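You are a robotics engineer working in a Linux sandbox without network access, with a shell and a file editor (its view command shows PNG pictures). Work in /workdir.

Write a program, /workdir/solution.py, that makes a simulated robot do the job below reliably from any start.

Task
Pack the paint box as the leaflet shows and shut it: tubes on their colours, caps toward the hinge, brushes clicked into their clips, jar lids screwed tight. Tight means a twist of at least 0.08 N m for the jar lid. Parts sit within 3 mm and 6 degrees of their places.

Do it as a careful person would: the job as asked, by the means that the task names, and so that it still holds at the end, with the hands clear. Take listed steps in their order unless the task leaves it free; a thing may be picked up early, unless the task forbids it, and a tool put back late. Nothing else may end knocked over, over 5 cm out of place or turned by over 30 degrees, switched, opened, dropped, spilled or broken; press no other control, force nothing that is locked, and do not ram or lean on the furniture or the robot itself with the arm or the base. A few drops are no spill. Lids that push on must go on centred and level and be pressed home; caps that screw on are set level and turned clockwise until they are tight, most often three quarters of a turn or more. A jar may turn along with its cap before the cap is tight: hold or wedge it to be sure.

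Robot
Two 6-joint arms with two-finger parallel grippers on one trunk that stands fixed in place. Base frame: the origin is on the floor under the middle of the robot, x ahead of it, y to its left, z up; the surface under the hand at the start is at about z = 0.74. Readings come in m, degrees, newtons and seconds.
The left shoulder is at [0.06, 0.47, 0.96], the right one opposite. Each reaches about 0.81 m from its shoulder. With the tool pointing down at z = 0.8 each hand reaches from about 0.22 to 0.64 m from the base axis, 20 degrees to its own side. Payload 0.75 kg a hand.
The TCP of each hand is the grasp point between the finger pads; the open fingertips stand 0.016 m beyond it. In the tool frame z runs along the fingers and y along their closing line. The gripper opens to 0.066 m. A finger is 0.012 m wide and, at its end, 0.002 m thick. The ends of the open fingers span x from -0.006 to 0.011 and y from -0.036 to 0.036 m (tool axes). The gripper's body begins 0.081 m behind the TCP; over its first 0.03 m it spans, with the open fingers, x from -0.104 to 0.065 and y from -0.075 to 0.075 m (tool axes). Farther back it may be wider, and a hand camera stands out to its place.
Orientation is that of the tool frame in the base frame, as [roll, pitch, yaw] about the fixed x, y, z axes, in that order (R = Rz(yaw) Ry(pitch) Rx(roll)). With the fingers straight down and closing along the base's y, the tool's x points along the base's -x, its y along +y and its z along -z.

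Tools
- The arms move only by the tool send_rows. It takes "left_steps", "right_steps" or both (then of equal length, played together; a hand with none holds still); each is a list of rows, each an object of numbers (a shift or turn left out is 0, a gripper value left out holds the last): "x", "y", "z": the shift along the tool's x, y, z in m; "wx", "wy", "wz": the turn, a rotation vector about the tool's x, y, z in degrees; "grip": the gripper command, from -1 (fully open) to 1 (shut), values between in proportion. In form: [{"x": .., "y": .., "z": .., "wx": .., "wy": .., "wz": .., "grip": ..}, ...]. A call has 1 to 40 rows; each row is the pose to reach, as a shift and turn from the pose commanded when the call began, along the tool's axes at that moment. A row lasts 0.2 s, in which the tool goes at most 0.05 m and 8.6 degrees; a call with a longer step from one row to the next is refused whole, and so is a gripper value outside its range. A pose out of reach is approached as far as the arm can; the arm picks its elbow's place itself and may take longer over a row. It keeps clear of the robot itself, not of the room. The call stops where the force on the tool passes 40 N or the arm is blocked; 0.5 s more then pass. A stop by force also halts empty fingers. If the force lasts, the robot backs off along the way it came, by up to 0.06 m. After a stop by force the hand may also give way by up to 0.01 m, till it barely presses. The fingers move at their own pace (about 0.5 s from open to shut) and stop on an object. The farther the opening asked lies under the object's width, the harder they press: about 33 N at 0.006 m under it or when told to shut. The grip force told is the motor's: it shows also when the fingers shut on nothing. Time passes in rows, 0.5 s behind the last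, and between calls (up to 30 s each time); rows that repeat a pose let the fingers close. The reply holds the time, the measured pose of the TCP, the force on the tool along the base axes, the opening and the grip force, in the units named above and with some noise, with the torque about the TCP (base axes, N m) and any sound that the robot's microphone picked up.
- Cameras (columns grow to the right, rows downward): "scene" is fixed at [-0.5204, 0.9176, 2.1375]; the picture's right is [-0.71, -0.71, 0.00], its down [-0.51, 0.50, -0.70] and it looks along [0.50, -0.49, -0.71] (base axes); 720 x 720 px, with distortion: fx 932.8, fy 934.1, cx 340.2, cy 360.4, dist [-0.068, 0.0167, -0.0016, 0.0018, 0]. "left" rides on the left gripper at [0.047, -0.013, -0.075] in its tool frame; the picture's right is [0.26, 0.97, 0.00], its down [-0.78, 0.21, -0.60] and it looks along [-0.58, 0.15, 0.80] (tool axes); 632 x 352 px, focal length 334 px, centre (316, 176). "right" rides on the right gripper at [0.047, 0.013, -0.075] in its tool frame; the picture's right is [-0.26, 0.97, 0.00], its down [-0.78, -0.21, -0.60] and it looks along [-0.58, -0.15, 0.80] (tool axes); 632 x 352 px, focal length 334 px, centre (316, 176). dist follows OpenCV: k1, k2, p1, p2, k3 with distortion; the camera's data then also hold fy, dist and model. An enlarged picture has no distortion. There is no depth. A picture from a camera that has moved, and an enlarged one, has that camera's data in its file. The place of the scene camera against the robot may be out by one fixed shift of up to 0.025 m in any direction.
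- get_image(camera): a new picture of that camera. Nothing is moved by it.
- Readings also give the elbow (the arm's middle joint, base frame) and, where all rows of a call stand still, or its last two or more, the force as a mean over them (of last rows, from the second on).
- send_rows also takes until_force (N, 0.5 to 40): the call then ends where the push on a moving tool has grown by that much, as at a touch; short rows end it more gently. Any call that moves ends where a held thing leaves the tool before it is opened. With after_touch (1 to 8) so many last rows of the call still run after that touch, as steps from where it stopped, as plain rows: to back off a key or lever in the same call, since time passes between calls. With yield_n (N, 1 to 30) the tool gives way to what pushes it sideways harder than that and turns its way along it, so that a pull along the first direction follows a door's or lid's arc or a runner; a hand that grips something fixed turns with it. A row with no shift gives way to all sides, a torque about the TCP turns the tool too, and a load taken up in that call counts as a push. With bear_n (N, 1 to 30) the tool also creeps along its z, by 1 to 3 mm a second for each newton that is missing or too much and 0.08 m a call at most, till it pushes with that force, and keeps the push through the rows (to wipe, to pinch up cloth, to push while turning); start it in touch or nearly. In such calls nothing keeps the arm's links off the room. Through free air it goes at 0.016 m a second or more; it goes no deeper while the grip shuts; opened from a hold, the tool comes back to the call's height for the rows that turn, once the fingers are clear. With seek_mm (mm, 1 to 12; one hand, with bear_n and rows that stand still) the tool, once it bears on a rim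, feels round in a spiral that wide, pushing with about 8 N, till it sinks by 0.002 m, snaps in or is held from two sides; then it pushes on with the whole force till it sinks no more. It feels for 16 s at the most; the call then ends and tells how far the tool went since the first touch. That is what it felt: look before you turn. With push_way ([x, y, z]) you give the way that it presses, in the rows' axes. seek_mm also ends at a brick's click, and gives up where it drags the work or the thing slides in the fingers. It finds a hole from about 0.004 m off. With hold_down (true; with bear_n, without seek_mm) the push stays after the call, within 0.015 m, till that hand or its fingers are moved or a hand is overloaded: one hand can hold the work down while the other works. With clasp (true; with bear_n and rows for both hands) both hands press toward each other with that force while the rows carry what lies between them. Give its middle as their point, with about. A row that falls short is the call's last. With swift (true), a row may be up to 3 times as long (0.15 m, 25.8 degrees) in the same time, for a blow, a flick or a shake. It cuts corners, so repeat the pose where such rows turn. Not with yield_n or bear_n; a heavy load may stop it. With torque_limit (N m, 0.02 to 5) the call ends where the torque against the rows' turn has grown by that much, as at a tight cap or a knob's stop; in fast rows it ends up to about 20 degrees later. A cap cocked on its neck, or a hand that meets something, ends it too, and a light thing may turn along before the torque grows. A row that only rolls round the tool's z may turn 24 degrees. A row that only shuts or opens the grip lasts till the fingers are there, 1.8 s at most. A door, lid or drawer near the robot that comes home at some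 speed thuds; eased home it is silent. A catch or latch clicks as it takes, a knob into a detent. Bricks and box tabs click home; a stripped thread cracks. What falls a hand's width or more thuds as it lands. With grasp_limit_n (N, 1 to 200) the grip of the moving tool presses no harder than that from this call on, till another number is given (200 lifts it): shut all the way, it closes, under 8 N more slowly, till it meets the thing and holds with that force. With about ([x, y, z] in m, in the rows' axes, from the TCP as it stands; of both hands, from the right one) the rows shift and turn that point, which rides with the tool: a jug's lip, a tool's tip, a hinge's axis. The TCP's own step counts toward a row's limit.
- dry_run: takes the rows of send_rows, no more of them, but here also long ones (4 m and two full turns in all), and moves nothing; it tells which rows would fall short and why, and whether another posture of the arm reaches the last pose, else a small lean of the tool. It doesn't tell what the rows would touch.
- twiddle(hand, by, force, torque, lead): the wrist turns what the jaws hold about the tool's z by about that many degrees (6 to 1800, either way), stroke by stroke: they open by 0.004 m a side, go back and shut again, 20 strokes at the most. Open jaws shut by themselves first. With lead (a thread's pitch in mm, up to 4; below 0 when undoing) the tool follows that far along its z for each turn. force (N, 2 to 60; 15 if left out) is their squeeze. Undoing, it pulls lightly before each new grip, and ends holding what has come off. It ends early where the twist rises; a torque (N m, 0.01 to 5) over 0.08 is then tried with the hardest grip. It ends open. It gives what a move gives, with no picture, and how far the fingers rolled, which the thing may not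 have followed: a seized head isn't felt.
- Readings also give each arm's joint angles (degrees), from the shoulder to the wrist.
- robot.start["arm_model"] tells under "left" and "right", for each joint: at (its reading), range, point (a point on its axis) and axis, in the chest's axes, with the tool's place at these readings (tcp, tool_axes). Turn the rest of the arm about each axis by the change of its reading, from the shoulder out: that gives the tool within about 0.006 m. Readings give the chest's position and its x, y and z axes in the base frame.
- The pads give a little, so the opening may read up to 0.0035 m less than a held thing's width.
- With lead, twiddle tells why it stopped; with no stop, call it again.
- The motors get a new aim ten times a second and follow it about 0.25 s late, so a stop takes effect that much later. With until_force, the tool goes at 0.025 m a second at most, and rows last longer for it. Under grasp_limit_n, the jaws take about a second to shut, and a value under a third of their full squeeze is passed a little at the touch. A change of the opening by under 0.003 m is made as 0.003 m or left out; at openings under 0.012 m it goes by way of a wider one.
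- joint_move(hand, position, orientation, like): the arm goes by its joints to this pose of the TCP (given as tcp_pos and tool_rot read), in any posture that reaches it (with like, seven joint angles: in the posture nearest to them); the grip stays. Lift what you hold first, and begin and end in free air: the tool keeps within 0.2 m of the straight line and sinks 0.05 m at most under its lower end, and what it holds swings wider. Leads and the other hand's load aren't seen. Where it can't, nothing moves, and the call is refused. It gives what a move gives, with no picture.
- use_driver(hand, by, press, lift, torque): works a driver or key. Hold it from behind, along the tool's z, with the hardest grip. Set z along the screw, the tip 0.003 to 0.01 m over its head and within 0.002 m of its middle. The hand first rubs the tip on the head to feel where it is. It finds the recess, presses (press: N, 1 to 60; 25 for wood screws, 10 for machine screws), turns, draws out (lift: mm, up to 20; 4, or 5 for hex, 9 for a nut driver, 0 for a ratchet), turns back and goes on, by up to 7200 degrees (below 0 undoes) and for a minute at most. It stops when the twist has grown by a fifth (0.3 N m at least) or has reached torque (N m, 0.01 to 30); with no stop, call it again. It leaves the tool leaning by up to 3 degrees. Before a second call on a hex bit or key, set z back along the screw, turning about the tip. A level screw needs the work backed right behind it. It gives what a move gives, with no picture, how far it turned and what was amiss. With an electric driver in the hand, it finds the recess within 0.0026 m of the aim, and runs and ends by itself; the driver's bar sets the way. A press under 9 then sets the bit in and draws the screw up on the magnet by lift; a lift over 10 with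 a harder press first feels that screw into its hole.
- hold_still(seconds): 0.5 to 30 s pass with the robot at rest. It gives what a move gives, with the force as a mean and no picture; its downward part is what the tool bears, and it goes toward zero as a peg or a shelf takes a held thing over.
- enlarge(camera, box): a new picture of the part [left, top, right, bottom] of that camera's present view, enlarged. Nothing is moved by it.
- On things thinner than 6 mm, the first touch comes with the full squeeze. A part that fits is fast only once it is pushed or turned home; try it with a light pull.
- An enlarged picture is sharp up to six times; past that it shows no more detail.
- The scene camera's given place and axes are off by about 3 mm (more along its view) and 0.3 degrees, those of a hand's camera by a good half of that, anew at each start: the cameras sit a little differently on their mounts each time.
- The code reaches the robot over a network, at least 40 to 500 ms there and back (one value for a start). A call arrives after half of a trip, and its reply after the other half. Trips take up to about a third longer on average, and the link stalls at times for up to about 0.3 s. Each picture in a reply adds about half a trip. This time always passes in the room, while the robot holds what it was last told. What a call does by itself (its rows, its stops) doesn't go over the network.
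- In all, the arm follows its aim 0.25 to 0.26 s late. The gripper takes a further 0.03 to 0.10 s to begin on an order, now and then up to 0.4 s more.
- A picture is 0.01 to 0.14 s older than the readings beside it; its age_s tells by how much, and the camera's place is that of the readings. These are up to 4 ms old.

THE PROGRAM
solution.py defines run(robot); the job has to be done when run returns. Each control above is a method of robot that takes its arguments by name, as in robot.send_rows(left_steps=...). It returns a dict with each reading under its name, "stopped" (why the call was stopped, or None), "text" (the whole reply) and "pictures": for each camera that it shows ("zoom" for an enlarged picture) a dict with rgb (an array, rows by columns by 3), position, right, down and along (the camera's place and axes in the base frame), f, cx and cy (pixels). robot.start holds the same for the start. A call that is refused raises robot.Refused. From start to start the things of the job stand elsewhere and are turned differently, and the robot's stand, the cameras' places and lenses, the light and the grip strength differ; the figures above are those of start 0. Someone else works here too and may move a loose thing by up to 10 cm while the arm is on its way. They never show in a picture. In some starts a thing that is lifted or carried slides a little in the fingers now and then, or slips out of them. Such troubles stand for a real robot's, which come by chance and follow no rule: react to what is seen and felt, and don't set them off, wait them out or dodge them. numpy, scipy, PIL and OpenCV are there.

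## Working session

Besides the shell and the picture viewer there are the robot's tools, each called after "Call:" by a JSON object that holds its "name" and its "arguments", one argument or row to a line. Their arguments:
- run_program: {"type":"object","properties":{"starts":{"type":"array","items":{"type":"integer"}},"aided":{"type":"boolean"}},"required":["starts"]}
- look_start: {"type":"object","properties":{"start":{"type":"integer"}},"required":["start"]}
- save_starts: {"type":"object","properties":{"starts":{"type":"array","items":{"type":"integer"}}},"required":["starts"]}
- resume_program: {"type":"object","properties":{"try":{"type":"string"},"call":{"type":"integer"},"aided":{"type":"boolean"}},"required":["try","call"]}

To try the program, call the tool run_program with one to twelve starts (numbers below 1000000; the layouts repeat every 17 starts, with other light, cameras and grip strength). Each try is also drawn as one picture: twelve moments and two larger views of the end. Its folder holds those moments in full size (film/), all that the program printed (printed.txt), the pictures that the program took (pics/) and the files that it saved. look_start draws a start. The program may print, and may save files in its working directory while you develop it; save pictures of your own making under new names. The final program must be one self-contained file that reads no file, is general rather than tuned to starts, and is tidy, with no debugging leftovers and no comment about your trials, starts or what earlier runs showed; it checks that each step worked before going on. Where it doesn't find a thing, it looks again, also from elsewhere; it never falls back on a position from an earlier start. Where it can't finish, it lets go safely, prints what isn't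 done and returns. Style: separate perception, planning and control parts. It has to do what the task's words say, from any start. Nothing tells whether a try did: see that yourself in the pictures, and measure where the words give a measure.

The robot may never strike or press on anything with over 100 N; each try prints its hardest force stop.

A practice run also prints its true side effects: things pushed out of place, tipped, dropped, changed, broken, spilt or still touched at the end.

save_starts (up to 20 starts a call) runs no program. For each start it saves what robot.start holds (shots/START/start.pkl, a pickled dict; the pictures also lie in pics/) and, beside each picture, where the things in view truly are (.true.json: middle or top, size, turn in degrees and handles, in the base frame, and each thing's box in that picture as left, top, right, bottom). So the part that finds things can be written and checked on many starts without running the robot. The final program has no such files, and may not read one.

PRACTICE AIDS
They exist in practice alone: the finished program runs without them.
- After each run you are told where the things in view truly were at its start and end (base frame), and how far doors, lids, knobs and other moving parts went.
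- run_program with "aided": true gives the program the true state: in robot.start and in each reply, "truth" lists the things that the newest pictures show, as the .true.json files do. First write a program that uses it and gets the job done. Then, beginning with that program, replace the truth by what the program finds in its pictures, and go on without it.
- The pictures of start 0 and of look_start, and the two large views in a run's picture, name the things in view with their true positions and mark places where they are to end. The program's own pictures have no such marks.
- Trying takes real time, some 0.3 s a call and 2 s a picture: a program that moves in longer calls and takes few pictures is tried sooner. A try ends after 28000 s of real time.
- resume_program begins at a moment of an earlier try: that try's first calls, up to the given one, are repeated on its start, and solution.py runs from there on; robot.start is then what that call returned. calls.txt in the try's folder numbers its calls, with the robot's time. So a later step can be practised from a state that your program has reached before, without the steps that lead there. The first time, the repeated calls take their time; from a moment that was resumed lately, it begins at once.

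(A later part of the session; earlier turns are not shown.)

```bash
cd /workdir; cat src/50_control.py src/25_things.py
```

```text
# ======================================================================================
# Control
# ======================================================================================


class Link:
    """The calls to the robot and its latest readings, in millimetres."""

    def __init__(self, robot):
        self.robot, self.start, self.readings = robot, robot.start, robot.start
        self.sounds = []

    def call(self, name, **arguments):
        try:
            reply = getattr(self.robot, name)(**arguments)
        except self.robot.Refused as refusal:
            raise Trouble(f"{name} was refused: {refusal}") from refusal
        if "left_tcp_pos" in reply:
            self.readings = reply
        self.sounds += [line for line in reply["text"].splitlines() if line.startswith("heard")]
        return reply

    def picture(self, camera):
        return self.call("get_image", camera=camera)["pictures"][camera]

    def enlarged(self, camera, box):
        return self.call("enlarge", camera=camera, box=[int(edge) for edge in box])["pictures"]["zoom"]

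    def read_tool(self, side):
        angles = Rotation.from_euler("xyz", self.readings[f"{side}_tool_rot"], degrees=True)
        return pose(1000 * np.array(self.readings[f"{side}_tcp_pos"]), angles.as_matrix())

    def joints(self, side):
        return joints_at(side, self.read_tool(side))

    def opening(self, side):
        return 1000 * self.readings[f"{side}_grip_width"]


class Lag:
    """How far each joint comes to rest short of its aim, by gravity and friction; refined with every free move."""

    def __init__(self):
        self.sense = np.ones(6)
        self.factors = np.array([[0, 0.18, 0, 0], [-1.1, 1.05, -0.35, 0.12], [-0.15, 0.35, 0.1, 0.1],
                                 [0, 0.15, 0, 0], [0, 0.22, 0.1, 0], [0, 0.2, 0, 0]])
        self.spread = np.array([np.diag(np.square([0.3, 0.12, 0.1, 0.05]))] * 6)

    def terms(self, joints):
        upper, fore, hand = np.radians(np.cumsum(joints[[1, 2, 4]]))
        upper, fore, hand = 0.6 * math.cos(upper) + 3 * math.sin(upper), 3 * math.sin(fore), 2 * math.sin(hand)
        load = np.array([0, upper + 0.55 * fore + 0.2 * hand - 3.3, fore + 0.4 * hand - 2.3, 0, hand, 0])
        return np.c_[np.ones(6), self.sense, load, load * self.sense]

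    def at(self, joints):
        return (self.terms(joints) * self.factors).sum(1)

    def learn(self, joints, lag, which):
        for k, terms in zip(np.flatnonzero(which), self.terms(joints)[which]):
            spread = self.spread[k]
            spread[0, 0] += 0.04 ** 2
            gain = spread @ terms / (terms @ spread @ terms + 0.17 ** 2)
            self.factors[k] += gain * (lag[k] - terms @ self.factors[k])
            self.spread[k] = spread - np.outer(gain, terms @ spread)


class Arm:
    """Moves one arm to true poses. Its aim is the pose last commanded, as the robot reads poses."""
    STIFFNESS = np.array([0.75, 4.6, 3.96, 0.175, 0.65, 0.18])
    NOTICEABLE = np.array([0.04, 0.06, 0.08, 0.12, 0.1, 0.15])

    def __init__(self, link, side, calibration):
        self.link, self.side, self.calibration = link, side, calibration
        self.lag, self.aim = Lag(), link.read_tool(side)
        self.load = self.held = self.origin = None
        self.width = 0.0

    @property
    def joints(self):
        return self.link.joints(self.side)

    @property
    def tool(self):
        return self.calibration.tool(self.side, self.joints)

    @property
    def opening(self):
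        return self.link.opening(self.side)

    @property
    def holds(self):
        return self.load is not None and -5.5 < self.opening - self.width < 3

    def rows_to(self, aims):
        sixes = (six_of(inverse(self.aim) @ aim) * (0.001, 0.001, 0.001, 1, 1, 1) for aim in aims)
        return [dict(zip(("x", "y", "z", "wx", "wy", "wz"), map(float, six))) for six in sixes]

    def send(self, aims, opening=None, expect_stop=False, **options):
        """Sends aims as rows. A stop or a pose out of reach makes the robot's aim the measured pose."""
        for first in range(0, len(aims), 40):
            rows = self.rows_to(aims[first:first + 40])
            if opening is not None:
                rows = [dict(row, grip=float(np.clip(1 - 2 * opening / WIDE, -1, 1))) for row in rows]
            reply = self.link.call("send_rows", **{f"{self.side}_steps": rows}, **options)
            self.aim = aims[first + len(rows) - 1]
            if reply["stopped"] or "out of reach" in reply["text"]:
                self.aim = self.link.read_tool(self.side)
                if not (reply["stopped"] and expect_stop):
                    raise Trouble(reply["stopped"] or "a pose was out of reach")
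                break
        return reply

    def set_aim(self):
        """Commands the present pose outright, in free air, so that the aim is known again."""
        self.aim = tool_at(self.side, self.joints + self.lag.factors[:, 0])
        try:
            self.link.call("joint_move", hand=self.side, position=list(self.aim[:3, 3] / 1000),
                           orientation=list(Rotation.from_matrix(self.aim[:3, :3]).as_euler("xyz", degrees=True)))
        except Trouble:
            self.aim = tool_at(self.side, self.joints + self.lag.at(self.joints))

    def aims_between(self, first, last, step):
        """Aims along a straight line in the joints, close enough together for one row each."""
        count = max(1, math.ceil(np.abs((last - first) / (3.2, 3.2, 4, 7.5, 7.5, 7.5)).max()))
        while True:
            aims = [tool_at(self.side, joints) for joints in np.linspace(first, last, count + 1)]
            excess = (np.array(list(map(gap, aims, aims[1:]))) / (step, 8.2)).max()
            if excess <= 1:
                return aims[1:]
            count = max(count + 1, int(count * excess))

    def follow(self, path, opening=None, step=38, free=True, **options):
        """Goes through read joints, aiming beyond each by the lag expected there."""
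        joints, aim, aims, run = self.joints, joints_at(self.side, self.aim), [], np.zeros(6)
        for target in path:
            moving = np.abs(target - joints) > self.NOTICEABLE
            sense = np.where(moving, np.sign(target - joints), self.lag.sense)
            run = np.where(sense == self.lag.sense, run, 0) + np.abs(target - joints) * moving
            self.lag.sense = sense
            joints, last, aim = np.where(moving, target, joints), aim, np.where(moving, target + self.lag.at(target), aim)
            aims += self.aims_between(last, aim, step)
        reply = self.send(aims + aims[-1:], opening, **options)
        if free:
            lag = aim - self.joints
            if np.abs(lag - self.lag.at(self.joints))[run > 0.1].max(initial=0) < 1.6:
                self.lag.learn(self.joints, lag, run > 0.1)
        return reply

    def move(self, *tools, step=20, **options):
        """Goes in straight lines through true poses."""
        path = []
        for start, end in zip((self.tool,) + tools, tools):
            far, angle = gap(start, end)
            count = max(1, math.ceil(max(1.3 * far / step, angle / 5)))
            path += [self.calibration.joints(self.side, between(start, end, k / count)) for k in range(1, count + 1)]
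        if min(map(joint_room, path[len(path) // 2:])) < -6:
            raise Trouble("a pose lies outside the arm's range")
        return self.follow(path, step=max(step, 25), **options)

    def settle(self, tool, within=0.8, tries=3):
        """Comes to rest at a true pose, in free air, by repeated small moves."""
        for _ in range(tries):
            if norm(apply(self.tool, PAD) - apply(tool, PAD)) < within and gap(self.tool, tool)[1] < 1:
                break
            self.move(tool)

    def grip(self, opening, force=None):
        return self.send([self.aim] * 2, opening, **({} if force is None else {"grasp_limit_n": force}))

    def release(self, play):
        """Opens by so much; only then is the limit on the grip lifted, in case a finger has met a wall."""
        opening = self.opening + play
        self.grip(opening)
        if self.opening < opening - 0.8:
            self.grip(opening, 200)

    def sag_for(self, force):
        """The joint offsets with which the fingertips push with this force (N, base axes) on what stops them."""
        joints = self.joints
        rates = np.array([apply(tool_at(self.side, joints + 0.01 * axis), PAD) for axis in np.eye(6)])
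        rates = (rates - apply(tool_at(self.side, joints), PAD)) / 1000 / math.radians(0.01)
        return rates @ force / self.STIFFNESS

    def shift_aim(self, joints, rows=3, **options):
        """Moves the aim by so much in each joint, whatever the arm does."""
        first = joints_at(self.side, self.aim)
        aims = [tool_at(self.side, q) for q in np.linspace(first, first + joints, rows + 1)[1:]]
        return self.send(aims + aims[-1:], **options)

    def press(self, forces, done):
        """Presses down with each force in turn till done() holds, and eases off again."""
        sag, applied = self.sag_for(-Z), 0.0
        for force in forces:
            if done():
                break
            if self.shift_aim(sag * (force - applied), expect_stop=True)["stopped"]:
                return
            applied = force
        if applied:
            self.shift_aim(-sag * applied)

    def twist(self, last_spin, torque):
        """Turns the wrist clockwise up to a joint angle, bearing down lightly; tells whether it meets that torque."""
        def felt():
            return -self.tool[:3, 2] @ self.link.readings[f"{self.side}_wrist_torque"]

        def spin_by(angle, rows, **options):
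            stopped = self.shift_aim(spin * angle, rows, expect_stop=True, **options)["stopped"]
            astray = np.abs(apply(self.tool, PAD * Z) - axis + 3 * Z).max() > 9 or abs(self.opening - width) > 2.5
            if astray or (stopped and "torque" not in stopped):
                raise Trouble("the fingers have lost their hold in turning")
            return stopped

        spin, axis, width = np.eye(6)[5], apply(self.tool, PAD * Z), self.opening
        for _ in range(8):
            angle = min(80.0, last_spin - self.joints[5])
            if angle < 3:
                break
            if spin_by(angle, math.ceil(angle / 6.7), torque_limit=torque, bear_n=3) or felt() > torque:
                torques = []
                for _ in range(4):
                    spin_by(3.3, 2)
                    torques.append(felt())
                if np.median(torques[1:]) > torque:
                    self.shift_aim(spin * (self.joints - joints_at(self.side, self.aim)), 1)
                    return True
        return False

    def can_reach(self, tool):
        """Asks the robot whether its own body leaves room for a true pose."""
        last = self.calibration.joints(self.side, tool)
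        aims = [tool_at(self.side, q) for q in np.linspace(self.joints, last, 7)[1:]]
        above = [shifted(aim, Z * 50) for aim in aims[:-1]]
        reply = self.link.call("dry_run", **{f"{self.side}_steps": self.rows_to(above + aims[-1:])})
        return "robot's body" not in reply["text"]


@dataclass(eq=False)
class Thing:
    """Something on the table. Its pose is None till it is found; doubt is how far off that pose may be."""
    kind: str
    colour: str
    shape: Shape
    height: float
    period: float
    steps: tuple
    pose: np.ndarray = None
    doubt: float = math.inf
    last: np.ndarray = None
    seat: np.ndarray = None
    in_box: np.ndarray = None
    packed: bool = False
    tight: bool = False

    def __str__(self):
        return f"{self.colour} {self.kind}" if self.kind in ("tube", "brush") else self.kind


def new_thing(kind, colour=None):
    """A thing with the height of its middle over what it lies on, its symmetry and its search steps."""
    if kind == "tube":
        return Thing(kind, colour, tube_shape(colour), 9.3, 360, (3.5, 5, 10))
    if kind == "brush":
        return Thing(kind, colour, brush_shape(colour), BRUSH_RADIUS[colour], 360, (7, 2.5, 3))
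    return Thing(kind, *{"jar": ("amber", JAR, 18, 90, (4, 4, 15)), "tin": ("metal", TIN, 19, 180, (4, 4, 15)),
                         "lid": ("black", LID, 5, 1, (3, 3, 1)), "rest": ("white", REST, 0, 180, (5, 5, 6)),
                         "box": ("wood", OPEN_BOX, 0, 360, (12, 12, 8))}[kind])


SCATTER = (np.arange(1, 601)[:, None] * np.array([0.8191725, 0.6710436, 0.5497005])) % 1


def colour_scores(view, thing, frame, shifts, others):
    """How well the picture's colours fit the thing at each shift, and what share of it shows there."""
    shape, own = thing.shape, COLOUR[thing.colour]
    low, high = shape.corners.min(0), shape.corners.max(0)
    rim = np.array([1, 1, 0]) * max(6.0, 0.25 * shape.half[:2].min())
    aims = apply(frame, low - rim + SCATTER[:600 if shape.radius > 80 else 300] * (high - low + 2 * rim))
    rays = unit(aims - view.eye)
    depth, colour, _, body = cast_into(view.eye, rays, [(shape, frame)])
    points = np.where(body[:, None] == 0, view.eye + rays * depth[:, None], aims)
    whole = ((body == 0) & (colour != COLOUR["print"])).sum()
    far, behind, _, _ = cast_into(view.eye, rays, others)
    keep = (colour != COLOUR["print"]) & (far > norm(points - view.eye) - 4)
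    points, colour, behind, inside = points[keep], colour[keep], behind[keep], body[keep] == 0
    rows, columns = view.index(view.project(points.astype(np.float32) + shifts[:, None]))
    free = view.free[rows, columns]
    odds = view.likeness()[np.where(inside, colour, own), rows, columns] * free

    def mean(values, weights, doubt):
        return values @ weights / (free @ weights + doubt * weights.sum() + 1e-6)
    within = mean(odds, inside / np.sqrt(np.bincount(colour, minlength=len(COLOURS))[colour] + 4.0), 0.06)
    within *= np.clip(mean(odds, 1.0 * (inside & (colour == own)), 0.02) / 0.55, 0, 1)
    spill = mean(odds + 0.1 * free, 1.0 * (~inside & (behind != own)), 0)
    bare = 1 - mean(free - view.likeness()[COLOUR["table"], rows, columns] * free,
                    1.0 * (~inside & (behind == COLOUR["table"])), 0.1)
    return within * (1.08 - 0.8 * spill) * np.clip(0.3 + 1.4 * bare, 0, 1), free @ (1.0 * inside) / max(whole, 1)


def match_colours(view, thing, frame, reach, others=(), finer=1.0):
    """The best pose within reach (x, y, turn) of the frame by colours alone, with its score."""
    best = (0.0, frame)
    axes = [np.arange(-(far // step), far // step + 1) * step for far, step in zip(reach, np.array(thing.steps) * finer)]
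    for yaw in axes[2][np.abs(axes[2]) <= thing.period / 2]:
        turned = frame @ level_pose(0, 0, 0, yaw)
        shifts = (grid(*axes[:2]) @ turned[:3, :2].T).astype(np.float32)
        scores, shares = colour_scores(view, thing, turned, shifts, list(others))
        scores = scores * np.clip(0.3 + 1.2 * shares, 0, 1)
        if scores.max() > best[0]:
            best = (float(scores.max()), shifted(turned, shifts[scores.argmax()]))
    return best


CELL = 4.0
CELLS = grid(np.arange(196, 840, CELL), np.arange(-720, 720, CELL)).reshape(161, 360, 2)


def at_level(places, height):
    return np.concatenate([places, np.full(places.shape[:-1] + (1,), height)], axis=-1)


def seeds_for(view, thing, cells, level, count, amid):
    """Up to so many places among the given cells that show the thing's colour best, amid another colour."""
    rows, columns = view.index(view.project(at_level(CELLS, level + thing.shape.half[2] * 0.7)))
    free = view.free[rows, columns].astype(np.float32)
    odds, ground = view.likeness()[[COLOUR[thing.colour], COLOUR[amid]]][:, rows, columns] * free
    blur = (4 if thing.kind == "brush" else 8) / CELL
    worth = ndimage.gaussian_filter(odds * cells, blur, mode="constant")
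    worth -= 0.8 * ndimage.gaussian_filter(odds, 4 * blur, mode="nearest")
    worth *= np.clip(3 * ndimage.gaussian_filter(ground, 7) / (ndimage.gaussian_filter(free, 7) + 0.01), 0, 1)
    seeds = []
    while len(seeds) < count and worth.max() > 0.12:
        seeds.append(CELLS[np.unravel_index(worth.argmax(), worth.shape)])
        worth[norm(CELLS - seeds[-1]) < min(60, thing.shape.radius * 1.2)] = 0
    return seeds


def search(view, thing, cells, level, others=(), count=4, amid="table"):
    """Likely poses of the thing with its middle at that level, the best first, with their scores."""
    found = []
    reach = np.maximum(thing.shape.half[:2] * 0.85, thing.steps[:2])
    for seed in seeds_for(view, thing, cells, level, count, amid):
        score, frame = match_colours(view, thing, level_pose(*seed, level, 0), (*reach, 180), others)
        if score > 0.12:
            found.append(match_colours(view, thing, frame, 1.01 * np.array(thing.steps), others, 1 / 3))
    return sorted(found, key=lambda entry: -entry[0])


def footprint_distance(shape, frame, places):
    """How far places (x, y) lie outside the rectangle under a shape; negative inside."""
    corners = shape.corners @ (turn(-Z * yaw_of(frame)) @ frame[:3, :3]).T
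    low, high = corners.min(0)[:2], corners.max(0)[:2]
    local = (places - frame[:2, 3]) @ turn(Z * yaw_of(frame))[:2, :2]
    beyond = np.maximum(low - local, local - high)
    return norm(np.maximum(beyond, 0)) + np.minimum(beyond.max(-1), 0)
```

```bash
cd /workdir; cat src/30_world.py
```

```text
class Calibration:
    """How the arms truly lie against their readings, learnt from pictures of the box, and the box's place.

    For each arm the state holds joint offsets, a shift of its base and an offset of its tool.
    """
    ARM = {"left": slice(0, 15), "right": slice(15, 30)}
    BOX = slice(30, 33)

    def __init__(self):
        self.state = np.zeros(33)
        self.spread = np.diag(np.square(([1.5] * 6 + [1, 1, 2] + [0.7] * 3 + [0.25] * 3) * 2 + [30, 30, 5]))
        self.mount = dict(MOUNT)

    @property
    def box(self):
        x, y, yaw = self.state[self.BOX]
        return level_pose(x, y, TABLE, yaw)

    def tool(self, side, joints, state=None):
        """The true pose of the tool at these read joints."""
        errors = (self.state if state is None else state)[self.ARM[side]]
        return shifted(tool_at(side, joints + errors[:6]), errors[6:9]) @ motion(errors[9:])

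    def joints(self, side, tool):
        """The read joints at which the tool truly has this pose."""
        errors = self.state[self.ARM[side]]
        joints = joints_at(side, shifted(tool @ inverse(motion(errors[9:])), -errors[6:9]))
        return joints - errors[:6]

    def put_box(self, frame, shift, angle):
        self.state[self.BOX] = *frame[:2, 3], yaw_of(frame)
        self.spread[self.BOX] = self.spread[:, self.BOX] = 0
        self.loosen_box(shift, angle)

    def loosen_box(self, shift, angle):
        self.spread[self.BOX, self.BOX] += np.diag(np.square([shift, shift, angle]))

    def rates(self, side, joints):
        """The box's pose in the tool frame, and how it changes with the state."""
        def seen(state):
            x, y, yaw = state[self.BOX]
            return inverse(self.tool(side, joints, state)) @ level_pose(x, y, TABLE, yaw)
        now, rates = seen(self.state), np.zeros((6, 33))
        for k in np.r_[self.ARM[side], self.BOX]:
            rates[:, k] = six_of(inverse(now) @ seen(self.state + 0.01 * np.eye(33)[k])) / 0.01
        return now, rates

    def noise(self, side, rates):
        at_tool = rates[:, self.ARM[side]][:, 9:]
        return at_tool @ spread_of([0.35] * 3 + [0.1] * 3) @ at_tool.T

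    def box_spread(self, side, joints):
        """The covariance, in the box's axes, of where that hand will see the box."""
        _, rates = self.rates(side, joints)
        return rates @ self.spread @ rates.T + self.noise(side, rates)

    def learn(self, side, joints, fit):
        """Takes in a sight of the box, unless it is at odds with what is known."""
        seen, before = inverse(self.tool(side, joints)) @ fit.pose, self.state
        for _ in range(3):
            expected, rates = self.rates(side, joints)
            surprise = six_of(inverse(expected) @ seen) + rates @ (self.state - before)
            weight = np.linalg.inv(rates @ self.spread @ rates.T + self.noise(side, rates) + 2 * fit.spread)
            gain = self.spread @ rates.T @ weight
            self.state = before + gain @ surprise
        if surprise @ weight @ surprise > 30:
            self.state = before
            return False
        self.spread = self.spread - gain @ rates @ self.spread
        self.spread = (self.spread + self.spread.T) / 2
        return True


class World:
    """What is known of the table and the things on it."""

    def __init__(self):
        self.calibration = Calibration()
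        self.box, self.rest = new_thing("box"), new_thing("rest")
        self.cover = COVER_OPEN
        self.tubes = [new_thing("tube", colour) for colour in TUBE_COLOURS]
        self.brushes = [new_thing("brush", colour) for colour in BRUSH_RADIUS]
        self.tin = new_thing("tin")
        self.jars = [new_thing("jar"), new_thing("jar")]
        self.lids = [new_thing("lid"), new_thing("lid")]
        self.parts = self.tubes + self.brushes + [self.tin] + self.jars + self.lids
        for tube, x in zip(self.tubes, SLOT_X):
            tube.seat = pose((x, -51.0, 17.5))
        for brush, y in zip(self.brushes, CLIP_Y):
            brush.seat = pose((-27, y, 21 + BRUSH_RADIUS[brush.colour]))
        for part, (x, y, _) in zip(self.jars + [self.tin], POCKETS):
            part.seat = pose((x, y, FLOOR + part.height))
        for lid, (x, y, _) in zip(self.lids, POCKETS):
            lid.seat = pose((x, y, LID_TIGHT + THREAD_LENGTH))
        self.clear = np.zeros(CELLS.shape[:2], bool)
        self.clutter = ~self.clear
        self.edge, self.sightings = 215.0, np.zeros((2, len(CELLS)))
        self.unseen = self.on_table(CELLS).astype(float)

    def on_table(self, points, margin=0.0):
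        """Whether points lie over the part of the table that the arms can work on, or within a margin of it."""
        x, y = points[..., 0], points[..., 1]
        return (x > self.edge - margin) & (x < max(730.0, self.edge + 440) + margin) & (np.abs(y) < 620 + margin)

    def note_table(self, shown, bare):
        """The table's near edge is the nearest row of cells in which a good share has shown its colour."""
        self.sightings += np.array([shown, bare])[..., np.abs(CELLS[0, :, 1]) < 600].sum(2)
        rows = ndimage.binary_opening(self.sightings[1] > 0.25 * self.sightings[0] + 10, np.ones(6))
        if rows.any():
            self.edge = CELLS[rows.argmax(), 0, 0]
        if self.sightings[0, max(rows.argmax() - 5, 0)] > 60:
            self.unseen[CELLS[..., 0] < self.edge + 10] = 0
        self.mark_clear(bare | (footprint_distance(OPEN_BOX, self.box.pose, CELLS) < 50))

    def put_box(self, frame):
        self.box.pose = frame
        for part in self.parts:
            if part.in_box is not None:
                part.pose = frame @ part.in_box

    def put(self, thing, frame, doubt=math.inf):
        """Notes a thing's pose (None: it is lost). What lies in the box moves with it from then on."""
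        thing.last = thing.last if thing.pose is None else thing.pose
        thing.pose, thing.doubt, thing.in_box = frame, doubt, None
        if frame is not None and (np.abs(apply(inverse(self.box.pose), frame[:3, 3])[:2]) < BOX_HALF).all():
            thing.in_box = inverse(self.box.pose) @ frame
        elif doubt < 15:
            near = footprint_distance(thing.shape, frame, CELLS) < 24
            self.unseen[near] = 0
            self.mark_clear(near)

    def put_in_hand(self, thing, frame):
        thing.pose, thing.doubt, thing.in_box, thing.packed = frame, math.inf, None, False

    def mark_clear(self, cells):
        """Clutter is what has never been seen to be bare table or to lie by a known thing."""
        self.clear |= cells
        self.clutter = ndimage.binary_opening(~self.clear & (CELLS[..., 0] > self.edge + 20), np.ones((7, 7)))

    def put_rest(self):
        """The rest lies under the brushes, with the middle one over its middle."""
        frames = np.array([brush.pose for brush in self.brushes if brush.doubt < 15])
        if len(frames) == 3 and all(norm(frames[:, :3, 3] - frames[:, :3, 3].mean(0)) < 45):
            self.put(self.rest, level_pose(*frames[:, :2, 3].mean(0), TABLE, yaw_of(frames.sum(0))), 5)

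    def level_of(self, thing, frame):
        """The height of a thing's middle by what it lies on at that place; None if it is astray in the box."""
        place = apply(inverse(self.box.pose), frame[:3, 3])
        if (np.abs(place[:2]) < BOX_HALF).all():
            seated = norm((place - thing.seat[:3, 3])[:2]) < 7
            lowest = thing.seat[2, 3] - THREAD_LENGTH * (thing.kind == "lid")
            return TABLE + np.clip(place[2], lowest, thing.seat[2, 3]) if seated else None
        on_rest = self.rest.pose is None or footprint_distance(REST, self.rest.pose, frame[:2, 3]) < 0
        return TABLE + thing.height + REST_HEIGHT * (thing.kind == "brush" and on_rest)

    def with_box_at(self, frame):
        """A copy of the world in which the box stands elsewhere, and nothing lies there before it."""
        other = copy.copy(self)
        other.box, other.rest, *other.parts = map(copy.copy, [self.box, self.rest] + self.parts)
        other.put_box(frame)
        for part in other.known(other.rest):
            if part.in_box is None and footprint_distance(BOX, frame, part.pose[:2, 3]) < 25:
                part.pose = None
        return other

    def known(self, *skipped):
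        return [thing for thing in [self.rest] + self.parts if thing.pose is not None and thing not in skipped]

    def bodies(self, *skipped):
        """The shape and pose of all that is known."""
        bodies = [(thing.shape, thing.pose) for thing in self.known(*skipped)]
        if self.box.pose is not None:
            bodies.append((COVER, self.box.pose @ cover_at(self.cover)))
            if self.box not in skipped:
                bodies.append((BOX, self.box.pose))
        return bodies


def in_seat(thing):
    """Whether a thing has been seen to lie well within the bounds of its seat."""
    if thing.in_box is None or thing.doubt > 8:
        return False
    off = inverse(thing.seat) @ thing.in_box
    return norm(off[:2, 3]) < 2.3 and off[2, 3] < 3 and abs(wrap(yaw_of(off), thing.period)) < 4.5


class Eyes:
    """Takes pictures and keeps the world up to date from them."""

    def __init__(self, link, world):
        self.link, self.world, self.calibration = link, world, world.calibration
        self.masks, self.scene_shift = {}, np.zeros(3)
        self.sighting, self.hands_saw_box = None, False

    def robot_balls(self, side):
        joints = self.link.joints(side)
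        elbow = arm_frames(side, joints)[0]
        upper = np.r_[np.linspace(SHOULDER[side], elbow, 8), np.linspace(SHOULDER[side] - 200 * Z, SHOULDER[side], 5)]
        return np.r_[arm_balls(side, joints, hand_balls(self.link.opening(side))), np.c_[upper, np.full(13, 50.0)]]

    def calibrate_mount(self, side):
        picture = self.link.picture(side)
        mount, agreement = fit_mount(picture, side, self.link.opening(side))
        self.calibration.mount[side] = mount if agreement > 0.5 else MOUNT[side]
        self.masks[side] = View(picture, self.calibration.mount[side])
        self.masks[side].hide_fingers(np.eye(4), WIDE)
        return agreement > 0.8

    def hand_view(self, side):
        tool = self.calibration.tool(side, self.link.joints(side))
        view = View(self.link.picture(side), tool @ self.calibration.mount[side])
        view.side, view.tool = side, tool
        view.hide_fingers(tool, self.link.opening(side))
        view.hide_balls(self.robot_balls(SIDES[side == "left"]))
        view.balance(self.world)
        return view

    def scene_view(self, middle, radius):
        """An enlarged picture, from the fixed camera, of the table round a place."""
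        whole = self.link.start["pictures"]["scene"]
        overview = View(whole, camera_of(whole))
        ring = np.array([(radius * math.cos(a), radius * math.sin(a), z) for a in np.arange(8) * np.pi / 4 for z in (0, 150)])
        pixels = overview.project(ring + (*middle[:2], TABLE))
        size = min(np.ptp(pixels, axis=0).max(), overview.size.min())
        corner = np.clip((pixels.min(0) + pixels.max(0) - size) / 2, 0, overview.size - size)
        picture = self.link.enlarged("scene", np.r_[corner, corner + size])
        view = View(picture, shifted(camera_of(picture), self.scene_shift))
        for side in SIDES:
            view.hide_balls(self.robot_balls(side))
        view.balance(self.world)
        return view

    def spot_box(self, guess):
        """The box's pose as the fixed camera has it, sought ever farther from the guess; None if it isn't seen."""
        world = self.world
        shape = OPEN_BOX if world.cover else SHUT_BOX
        searches = [(level_pose(470, 0, TABLE, 0), 430, (270, 270, 180))]
        if guess is not None:
            searches[:0] = [(guess, 300, (0, 0, 0)), (guess, 300, (125, 125, 40))]
        view = None
        for frame, radius, reach in searches:
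            if view is None or radius > 300:
                view = self.scene_view(frame[:3, 3], radius)
            if any(reach):
                model = dataclasses.replace(world.box, shape=shape)
                _, frame = match_colours(view, model, frame, reach, finer=1.5)
                _, frame = match_colours(view, model, frame, (19, 19, 13), finer=0.5)
            contents = [(part.shape, frame @ part.in_box) for part in world.parts if part.in_box is not None]
            fit = fit_edges(view, shape, frame, spread_of((15, 15, 1, 0.4, 0.4, 5)), contents, (12, 12, 5))
            if fit.support > 0.7 and fit.count > 60:
                return level_pose(*fit.pose[:2, 3], TABLE, yaw_of(fit.pose))
        return None

    def find_box(self, guess=None):
        """Checks the box's place with the fixed camera, and tells whether it has been moved.

        While the box stays put, that camera's pose is shifted till it has the box where the hands have it.
        """
        world = self.world
        frame = self.spot_box(world.box.pose if guess is None else guess)
        if frame is None:
            raise Trouble("the box is not to be seen")
        moved = not any(known is not None and is_near(known, frame, 4, 1.3) for known in (self.sighting, world.box.pose))
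        if moved:
            self.calibration.put_box(frame, *((3, 0.7) if self.scene_shift.any() else (18, 1.5)))
            world.put_box(self.calibration.box)
            world.mark_clear(footprint_distance(OPEN_BOX, frame, CELLS) < 20)
            self.sighting = frame
        elif self.hands_saw_box:
            shift = world.box.pose[:3, 3] - frame[:3, 3]
            self.scene_shift, self.sighting = self.scene_shift + shift, shifted(frame, shift)
        self.hands_saw_box = False
        return moved

    def see_cover(self):
        """Notes whether the box's lid is open or down."""
        world = self.world
        view = self.scene_view(world.box.pose[:3, 3], 300)

        def support(angle):
            frame = world.box.pose @ cover_at(angle)
            return fit_edges(view, COVER, frame, spread_of((3, 3, 3, 1, 1, 1)), [(BOX, world.box.pose)]).support
        world.cover = max((COVER_OPEN, 0.0), key=support)

    def see_box(self, view):
        """Whether the box is found in a hand's view; then view.box is its pose as this view has it."""
        world, calibration, joints = self.world, self.calibration, self.link.joints(view.side)
        spread, guess = calibration.box_spread(view.side, joints), calibration.box
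        reach = 3 * np.sqrt(np.diag(spread))[[0, 1, 5]]
        if max(reach[:2]) > 12 or reach[2] > 5:
            others = [(part.shape, part.pose) for part in world.known() if part.in_box is None]
            _, guess = match_colours(view, world.box, guess, reach, others)
            _, guess = match_colours(view, world.box, guess, (12.1, 12.1, 8.1), others, 1 / 3)
        fit = fit_edges(view, BOX, guess, 3 * spread + spread_of((1.5, 1.5, 0.5, 0.15, 0.15, 0.4)),
                        world.bodies(world.box), np.clip(reach, (2.5, 2.5, 1), (9, 9, 4)))
        if fit.support < 0.66 or fit.count < 50:
            return False
        if not calibration.learn(view.side, joints, fit):
            calibration.loosen_box(10, 3)
            if not calibration.learn(view.side, joints, fit):
                return False
        world.put_box(calibration.box)
        self.hands_saw_box = True
        tool = calibration.tool(view.side, joints)
        view.box = tool @ inverse(view.tool) @ fit.pose
        view.tool, view.camera = tool, tool @ calibration.mount[view.side]
        return True

    def rate(self, view, thing, guess, spread, slack):
        """How well edges and colours agree on the thing near the guess (0 if they don't), and its pose."""
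        others = self.world.bodies(thing)
        fit = fit_edges(view, thing.shape, guess, spread, others, slack)
        (score,), (share,) = colour_scores(view, thing, fit.pose, np.zeros((1, 3)), others)
        good = fit.count >= 14 and share > 0.3 and fit.support > 0.6 and score > 0.25
        return (fit.support + score + 0.25 * min(share - 0.8, 0)) * good, fit.pose

    def confirm(self, view, thing, guess, spread, slack, least=1.15):
        """The thing's pose near the guess, either way round, or None."""
        rating, frame = self.rate(view, thing, guess, spread, slack)
        if thing.period == 360 and 0 < rating < 1.6:
            rating, frame = max((rating, frame), self.rate(view, thing, frame @ HALF_TURN, spread, slack), key=first_of)
        return frame if rating > least else None

    def share_shown(self, view, thing, frame):
        return colour_scores(view, thing, frame, np.zeros((1, 3)), self.world.bodies(thing))[1][0]

    def doubt_in(self, view, thing, frame):
        """How far off a pose found in this view may be; a thing that is partly hidden may be misread."""
        far = norm(frame[:3, 3] - view.eye)
        hidden = max(0.0, 0.85 - self.share_shown(view, thing, frame))
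        return (12.0 if view.side is None else 1.0 + far / 80) + hidden * (far > 220) * 90

    def see(self, view, thing):
        """Whether the thing is found at or near its known pose, which is then brought up to date."""
        guess, level = thing.pose, self.world.level_of(thing, thing.pose)
        turns = 8 if thing.period > 1 else 0.1
        if level is None:
            spread = spread_of((8, 8, 2, 3, 3, turns))
        else:
            rise = 1.5 if thing.kind == "lid" and thing.in_box is not None else 0.1
            guess, spread = level_pose(*guess[:2, 3], level, yaw_of(guess)), spread_of((8, 8, rise, 0.2, 0.2, turns))
        slack = (5, 5, 5 * (thing.period > 1))
        frame = self.confirm(view, thing, guess, spread, slack) if thing.doubt < 8 else None
        if frame is None:
            reach = 14 + 1.5 * min(thing.doubt, 30)
            _, guess = match_colours(view, thing, guess, (reach, reach, 16), self.world.bodies(thing))
            frame = self.confirm(view, thing, guess, spread, slack)
        if frame is not None:
            self.world.put(thing, frame, self.doubt_in(view, thing, frame))
        return frame is not None

    def seek(self, view, thing):
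        """Whether the thing is found anywhere on the table in this view."""
        world = self.world
        cells = world.on_table(CELLS, 30) & (footprint_distance(BOX, world.box.pose, CELLS) > 0)
        rivals = [other for other in world.known(thing) if "brush" not in (other.kind, thing.kind)]
        for other in rivals:
            cells &= footprint_distance(other.shape, other.pose, CELLS) > 0
        if view.side is not None:
            cells &= norm(at_level(CELLS, TABLE) - view.eye) < 620
        spread = spread_of((8, 8, 0.5, 0.3, 0.3, 8 if thing.period > 1 else 0.1))
        level = TABLE + thing.height + REST_HEIGHT * (thing.kind == "brush")
        for score, guess in search(view, thing, cells, level, world.bodies(thing)):
            guess = pose(view.on_level(view.project(guess[None, :3, 3]), world.level_of(thing, guess) or level)[0],
                         guess[:3, :3])
            frame = self.confirm(view, thing, guess, spread, (4, 4, 5 * (thing.period > 1)), 1.3) if score > 0.33 else None
            if frame is not None and all(footprint_distance(o.shape, o.pose, frame[:2, 3]) > 4 for o in rivals):
                self.world.put(thing, frame, self.doubt_in(view, thing, frame))
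                return True
        return False

    def seek_in_box(self, view, thing):
        """Whether the thing is found in its seat, or astray in or on the box."""
        world, spread = self.world, spread_of((8, 8, 6, 10, 10, 8 if thing.period > 1 else 0.1))
        slack, others = (4, 4, 5 * (thing.period > 1)), self.world.bodies(thing)
        guesses = [(1.0, world.box.pose @ thing.seat)]
        cells = footprint_distance(BOX_HULL, world.box.pose, CELLS) < 10
        for rise in (12, 30):
            guesses += search(view, thing, cells, TABLE + rise + thing.height, others, 3, "floor")
        ratings = [self.rate(view, thing, guess, spread, slack) for score, guess in guesses if score > 0.33]
        rating, frame = max(ratings, key=first_of)
        twins = [other for other in world.known(thing) if other.kind == thing.kind and other.colour == thing.colour]
        if rating < 1.5 or any(gap(twin.pose, frame)[0] < 20 for twin in twins):
            return False
        world.put(thing, frame, 12)
        return True

    def see_bare_table(self, view):
        """Notes where the table is bare; gives the cells that the view shows and those of them that are bare."""
        points, box = at_level(CELLS, TABLE), self.world.box.pose
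        rows, columns = view.index(view.project(points))
        shown = (view.free[rows, columns] > 0) & (norm(points - view.eye) < (750 if view.side else math.inf))
        hiding = [(BOX_HULL, box), (COVER_HULL, box @ cover_at(self.world.cover))]
        shown[shown] = cast_into(view.eye, unit(points[shown] - view.eye), hiding)[3] < 0
        bare = shown & (view.likeness()[COLOUR["table"], rows, columns] > 0.4)
        self.world.note_table(shown, bare)
        return shown, bare

    def take_stock(self, view):
        """Looks for everything in a view from high up. Small patches amid bare table stay worth another look."""
        world = self.world
        if view.side is not None:
            self.see_box(view)
        shown, bare = self.see_bare_table(view)
        for thing in world.parts:
            if thing.pose is None:
                self.seek(view, thing)
            elif thing.in_box is None and thing.doubt > 12 and self.doubt_in(view, thing, thing.pose) < thing.doubt:
                if not self.see(view, thing):
                    world.put(thing, None)
                    self.seek(view, thing)
        if world.rest.pose is None:
            world.put_rest()
        inner = ndimage.binary_erosion(shown, iterations=4)
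        world.unseen[inner] *= np.where(ndimage.binary_closing(bare, iterations=10), 0.6, 0.04)[inner]
        world.unseen[ndimage.binary_erosion(bare, iterations=2)] = 0

    def finds_seated(self, view, part):
        """Whether a part is seen where it belongs; if not, its known pose stays as it was."""
        before = copy.copy(part)
        if part.in_box is not None and self.share_shown(view, part, part.pose) > 0.5 and self.see(view, part) and in_seat(part):
            return True
        part.pose, part.in_box, part.doubt = before.pose, before.in_box, before.doubt
        return False

    def is_down(self, view, lid):
        """Whether a lid is seen at the lower end of its jar's thread."""
        guess = view.box @ shifted(lid.seat, -Z * THREAD_LENGTH / 2)
        fit = fit_edges(view, lid.shape, guess, spread_of((0.4, 0.4, 4, 0.2, 0.2, 0.1)), self.world.bodies(lid))
        return fit.support > 0.6 and apply(inverse(view.box), fit.pose[:3, 3])[2] < LID_TIGHT + 1.5

    def see_held(self, view, thing, held):
        """The pose of a held thing in the tool frame, starting from the one expected; None if it doesn't show."""
        guess, others = view.tool @ held, self.world.bodies(thing)
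        axes, slack = held[:3, :3].T, np.abs(held[:3, :3].T @ (7, 0, 0)) * (1, 1, 0)
        if thing.period == 1:
            slack = (4, 4, 0)
        cases = (((1.5, 0.5, 0.25, 0.2, 0.2, 0.7), None, 0), ((5, 0.5, 0.25, 0.2, 0.2, 0.7), slack, 0.03),
                 ((5, 0.7, 2, 0.5, 5, 2), slack, 0.15))
        fits = [fit_edges(view, thing.shape, guess, spread_of(sigmas, axes), others, shifts) for sigmas, shifts, _ in cases]
        fit = fits[np.argmax([fit.support - handicap for fit, (_, _, handicap) in zip(fits, cases)])]
        return inverse(view.tool) @ fit.pose if fit.support > 0.55 and fit.count >= 12 else None


def camera_of(picture):
    axes = Rotation.from_matrix(np.c_[picture["right"], picture["down"], picture["along"]]).as_matrix()
    return pose(1000 * np.array(picture["position"]), axes)
```

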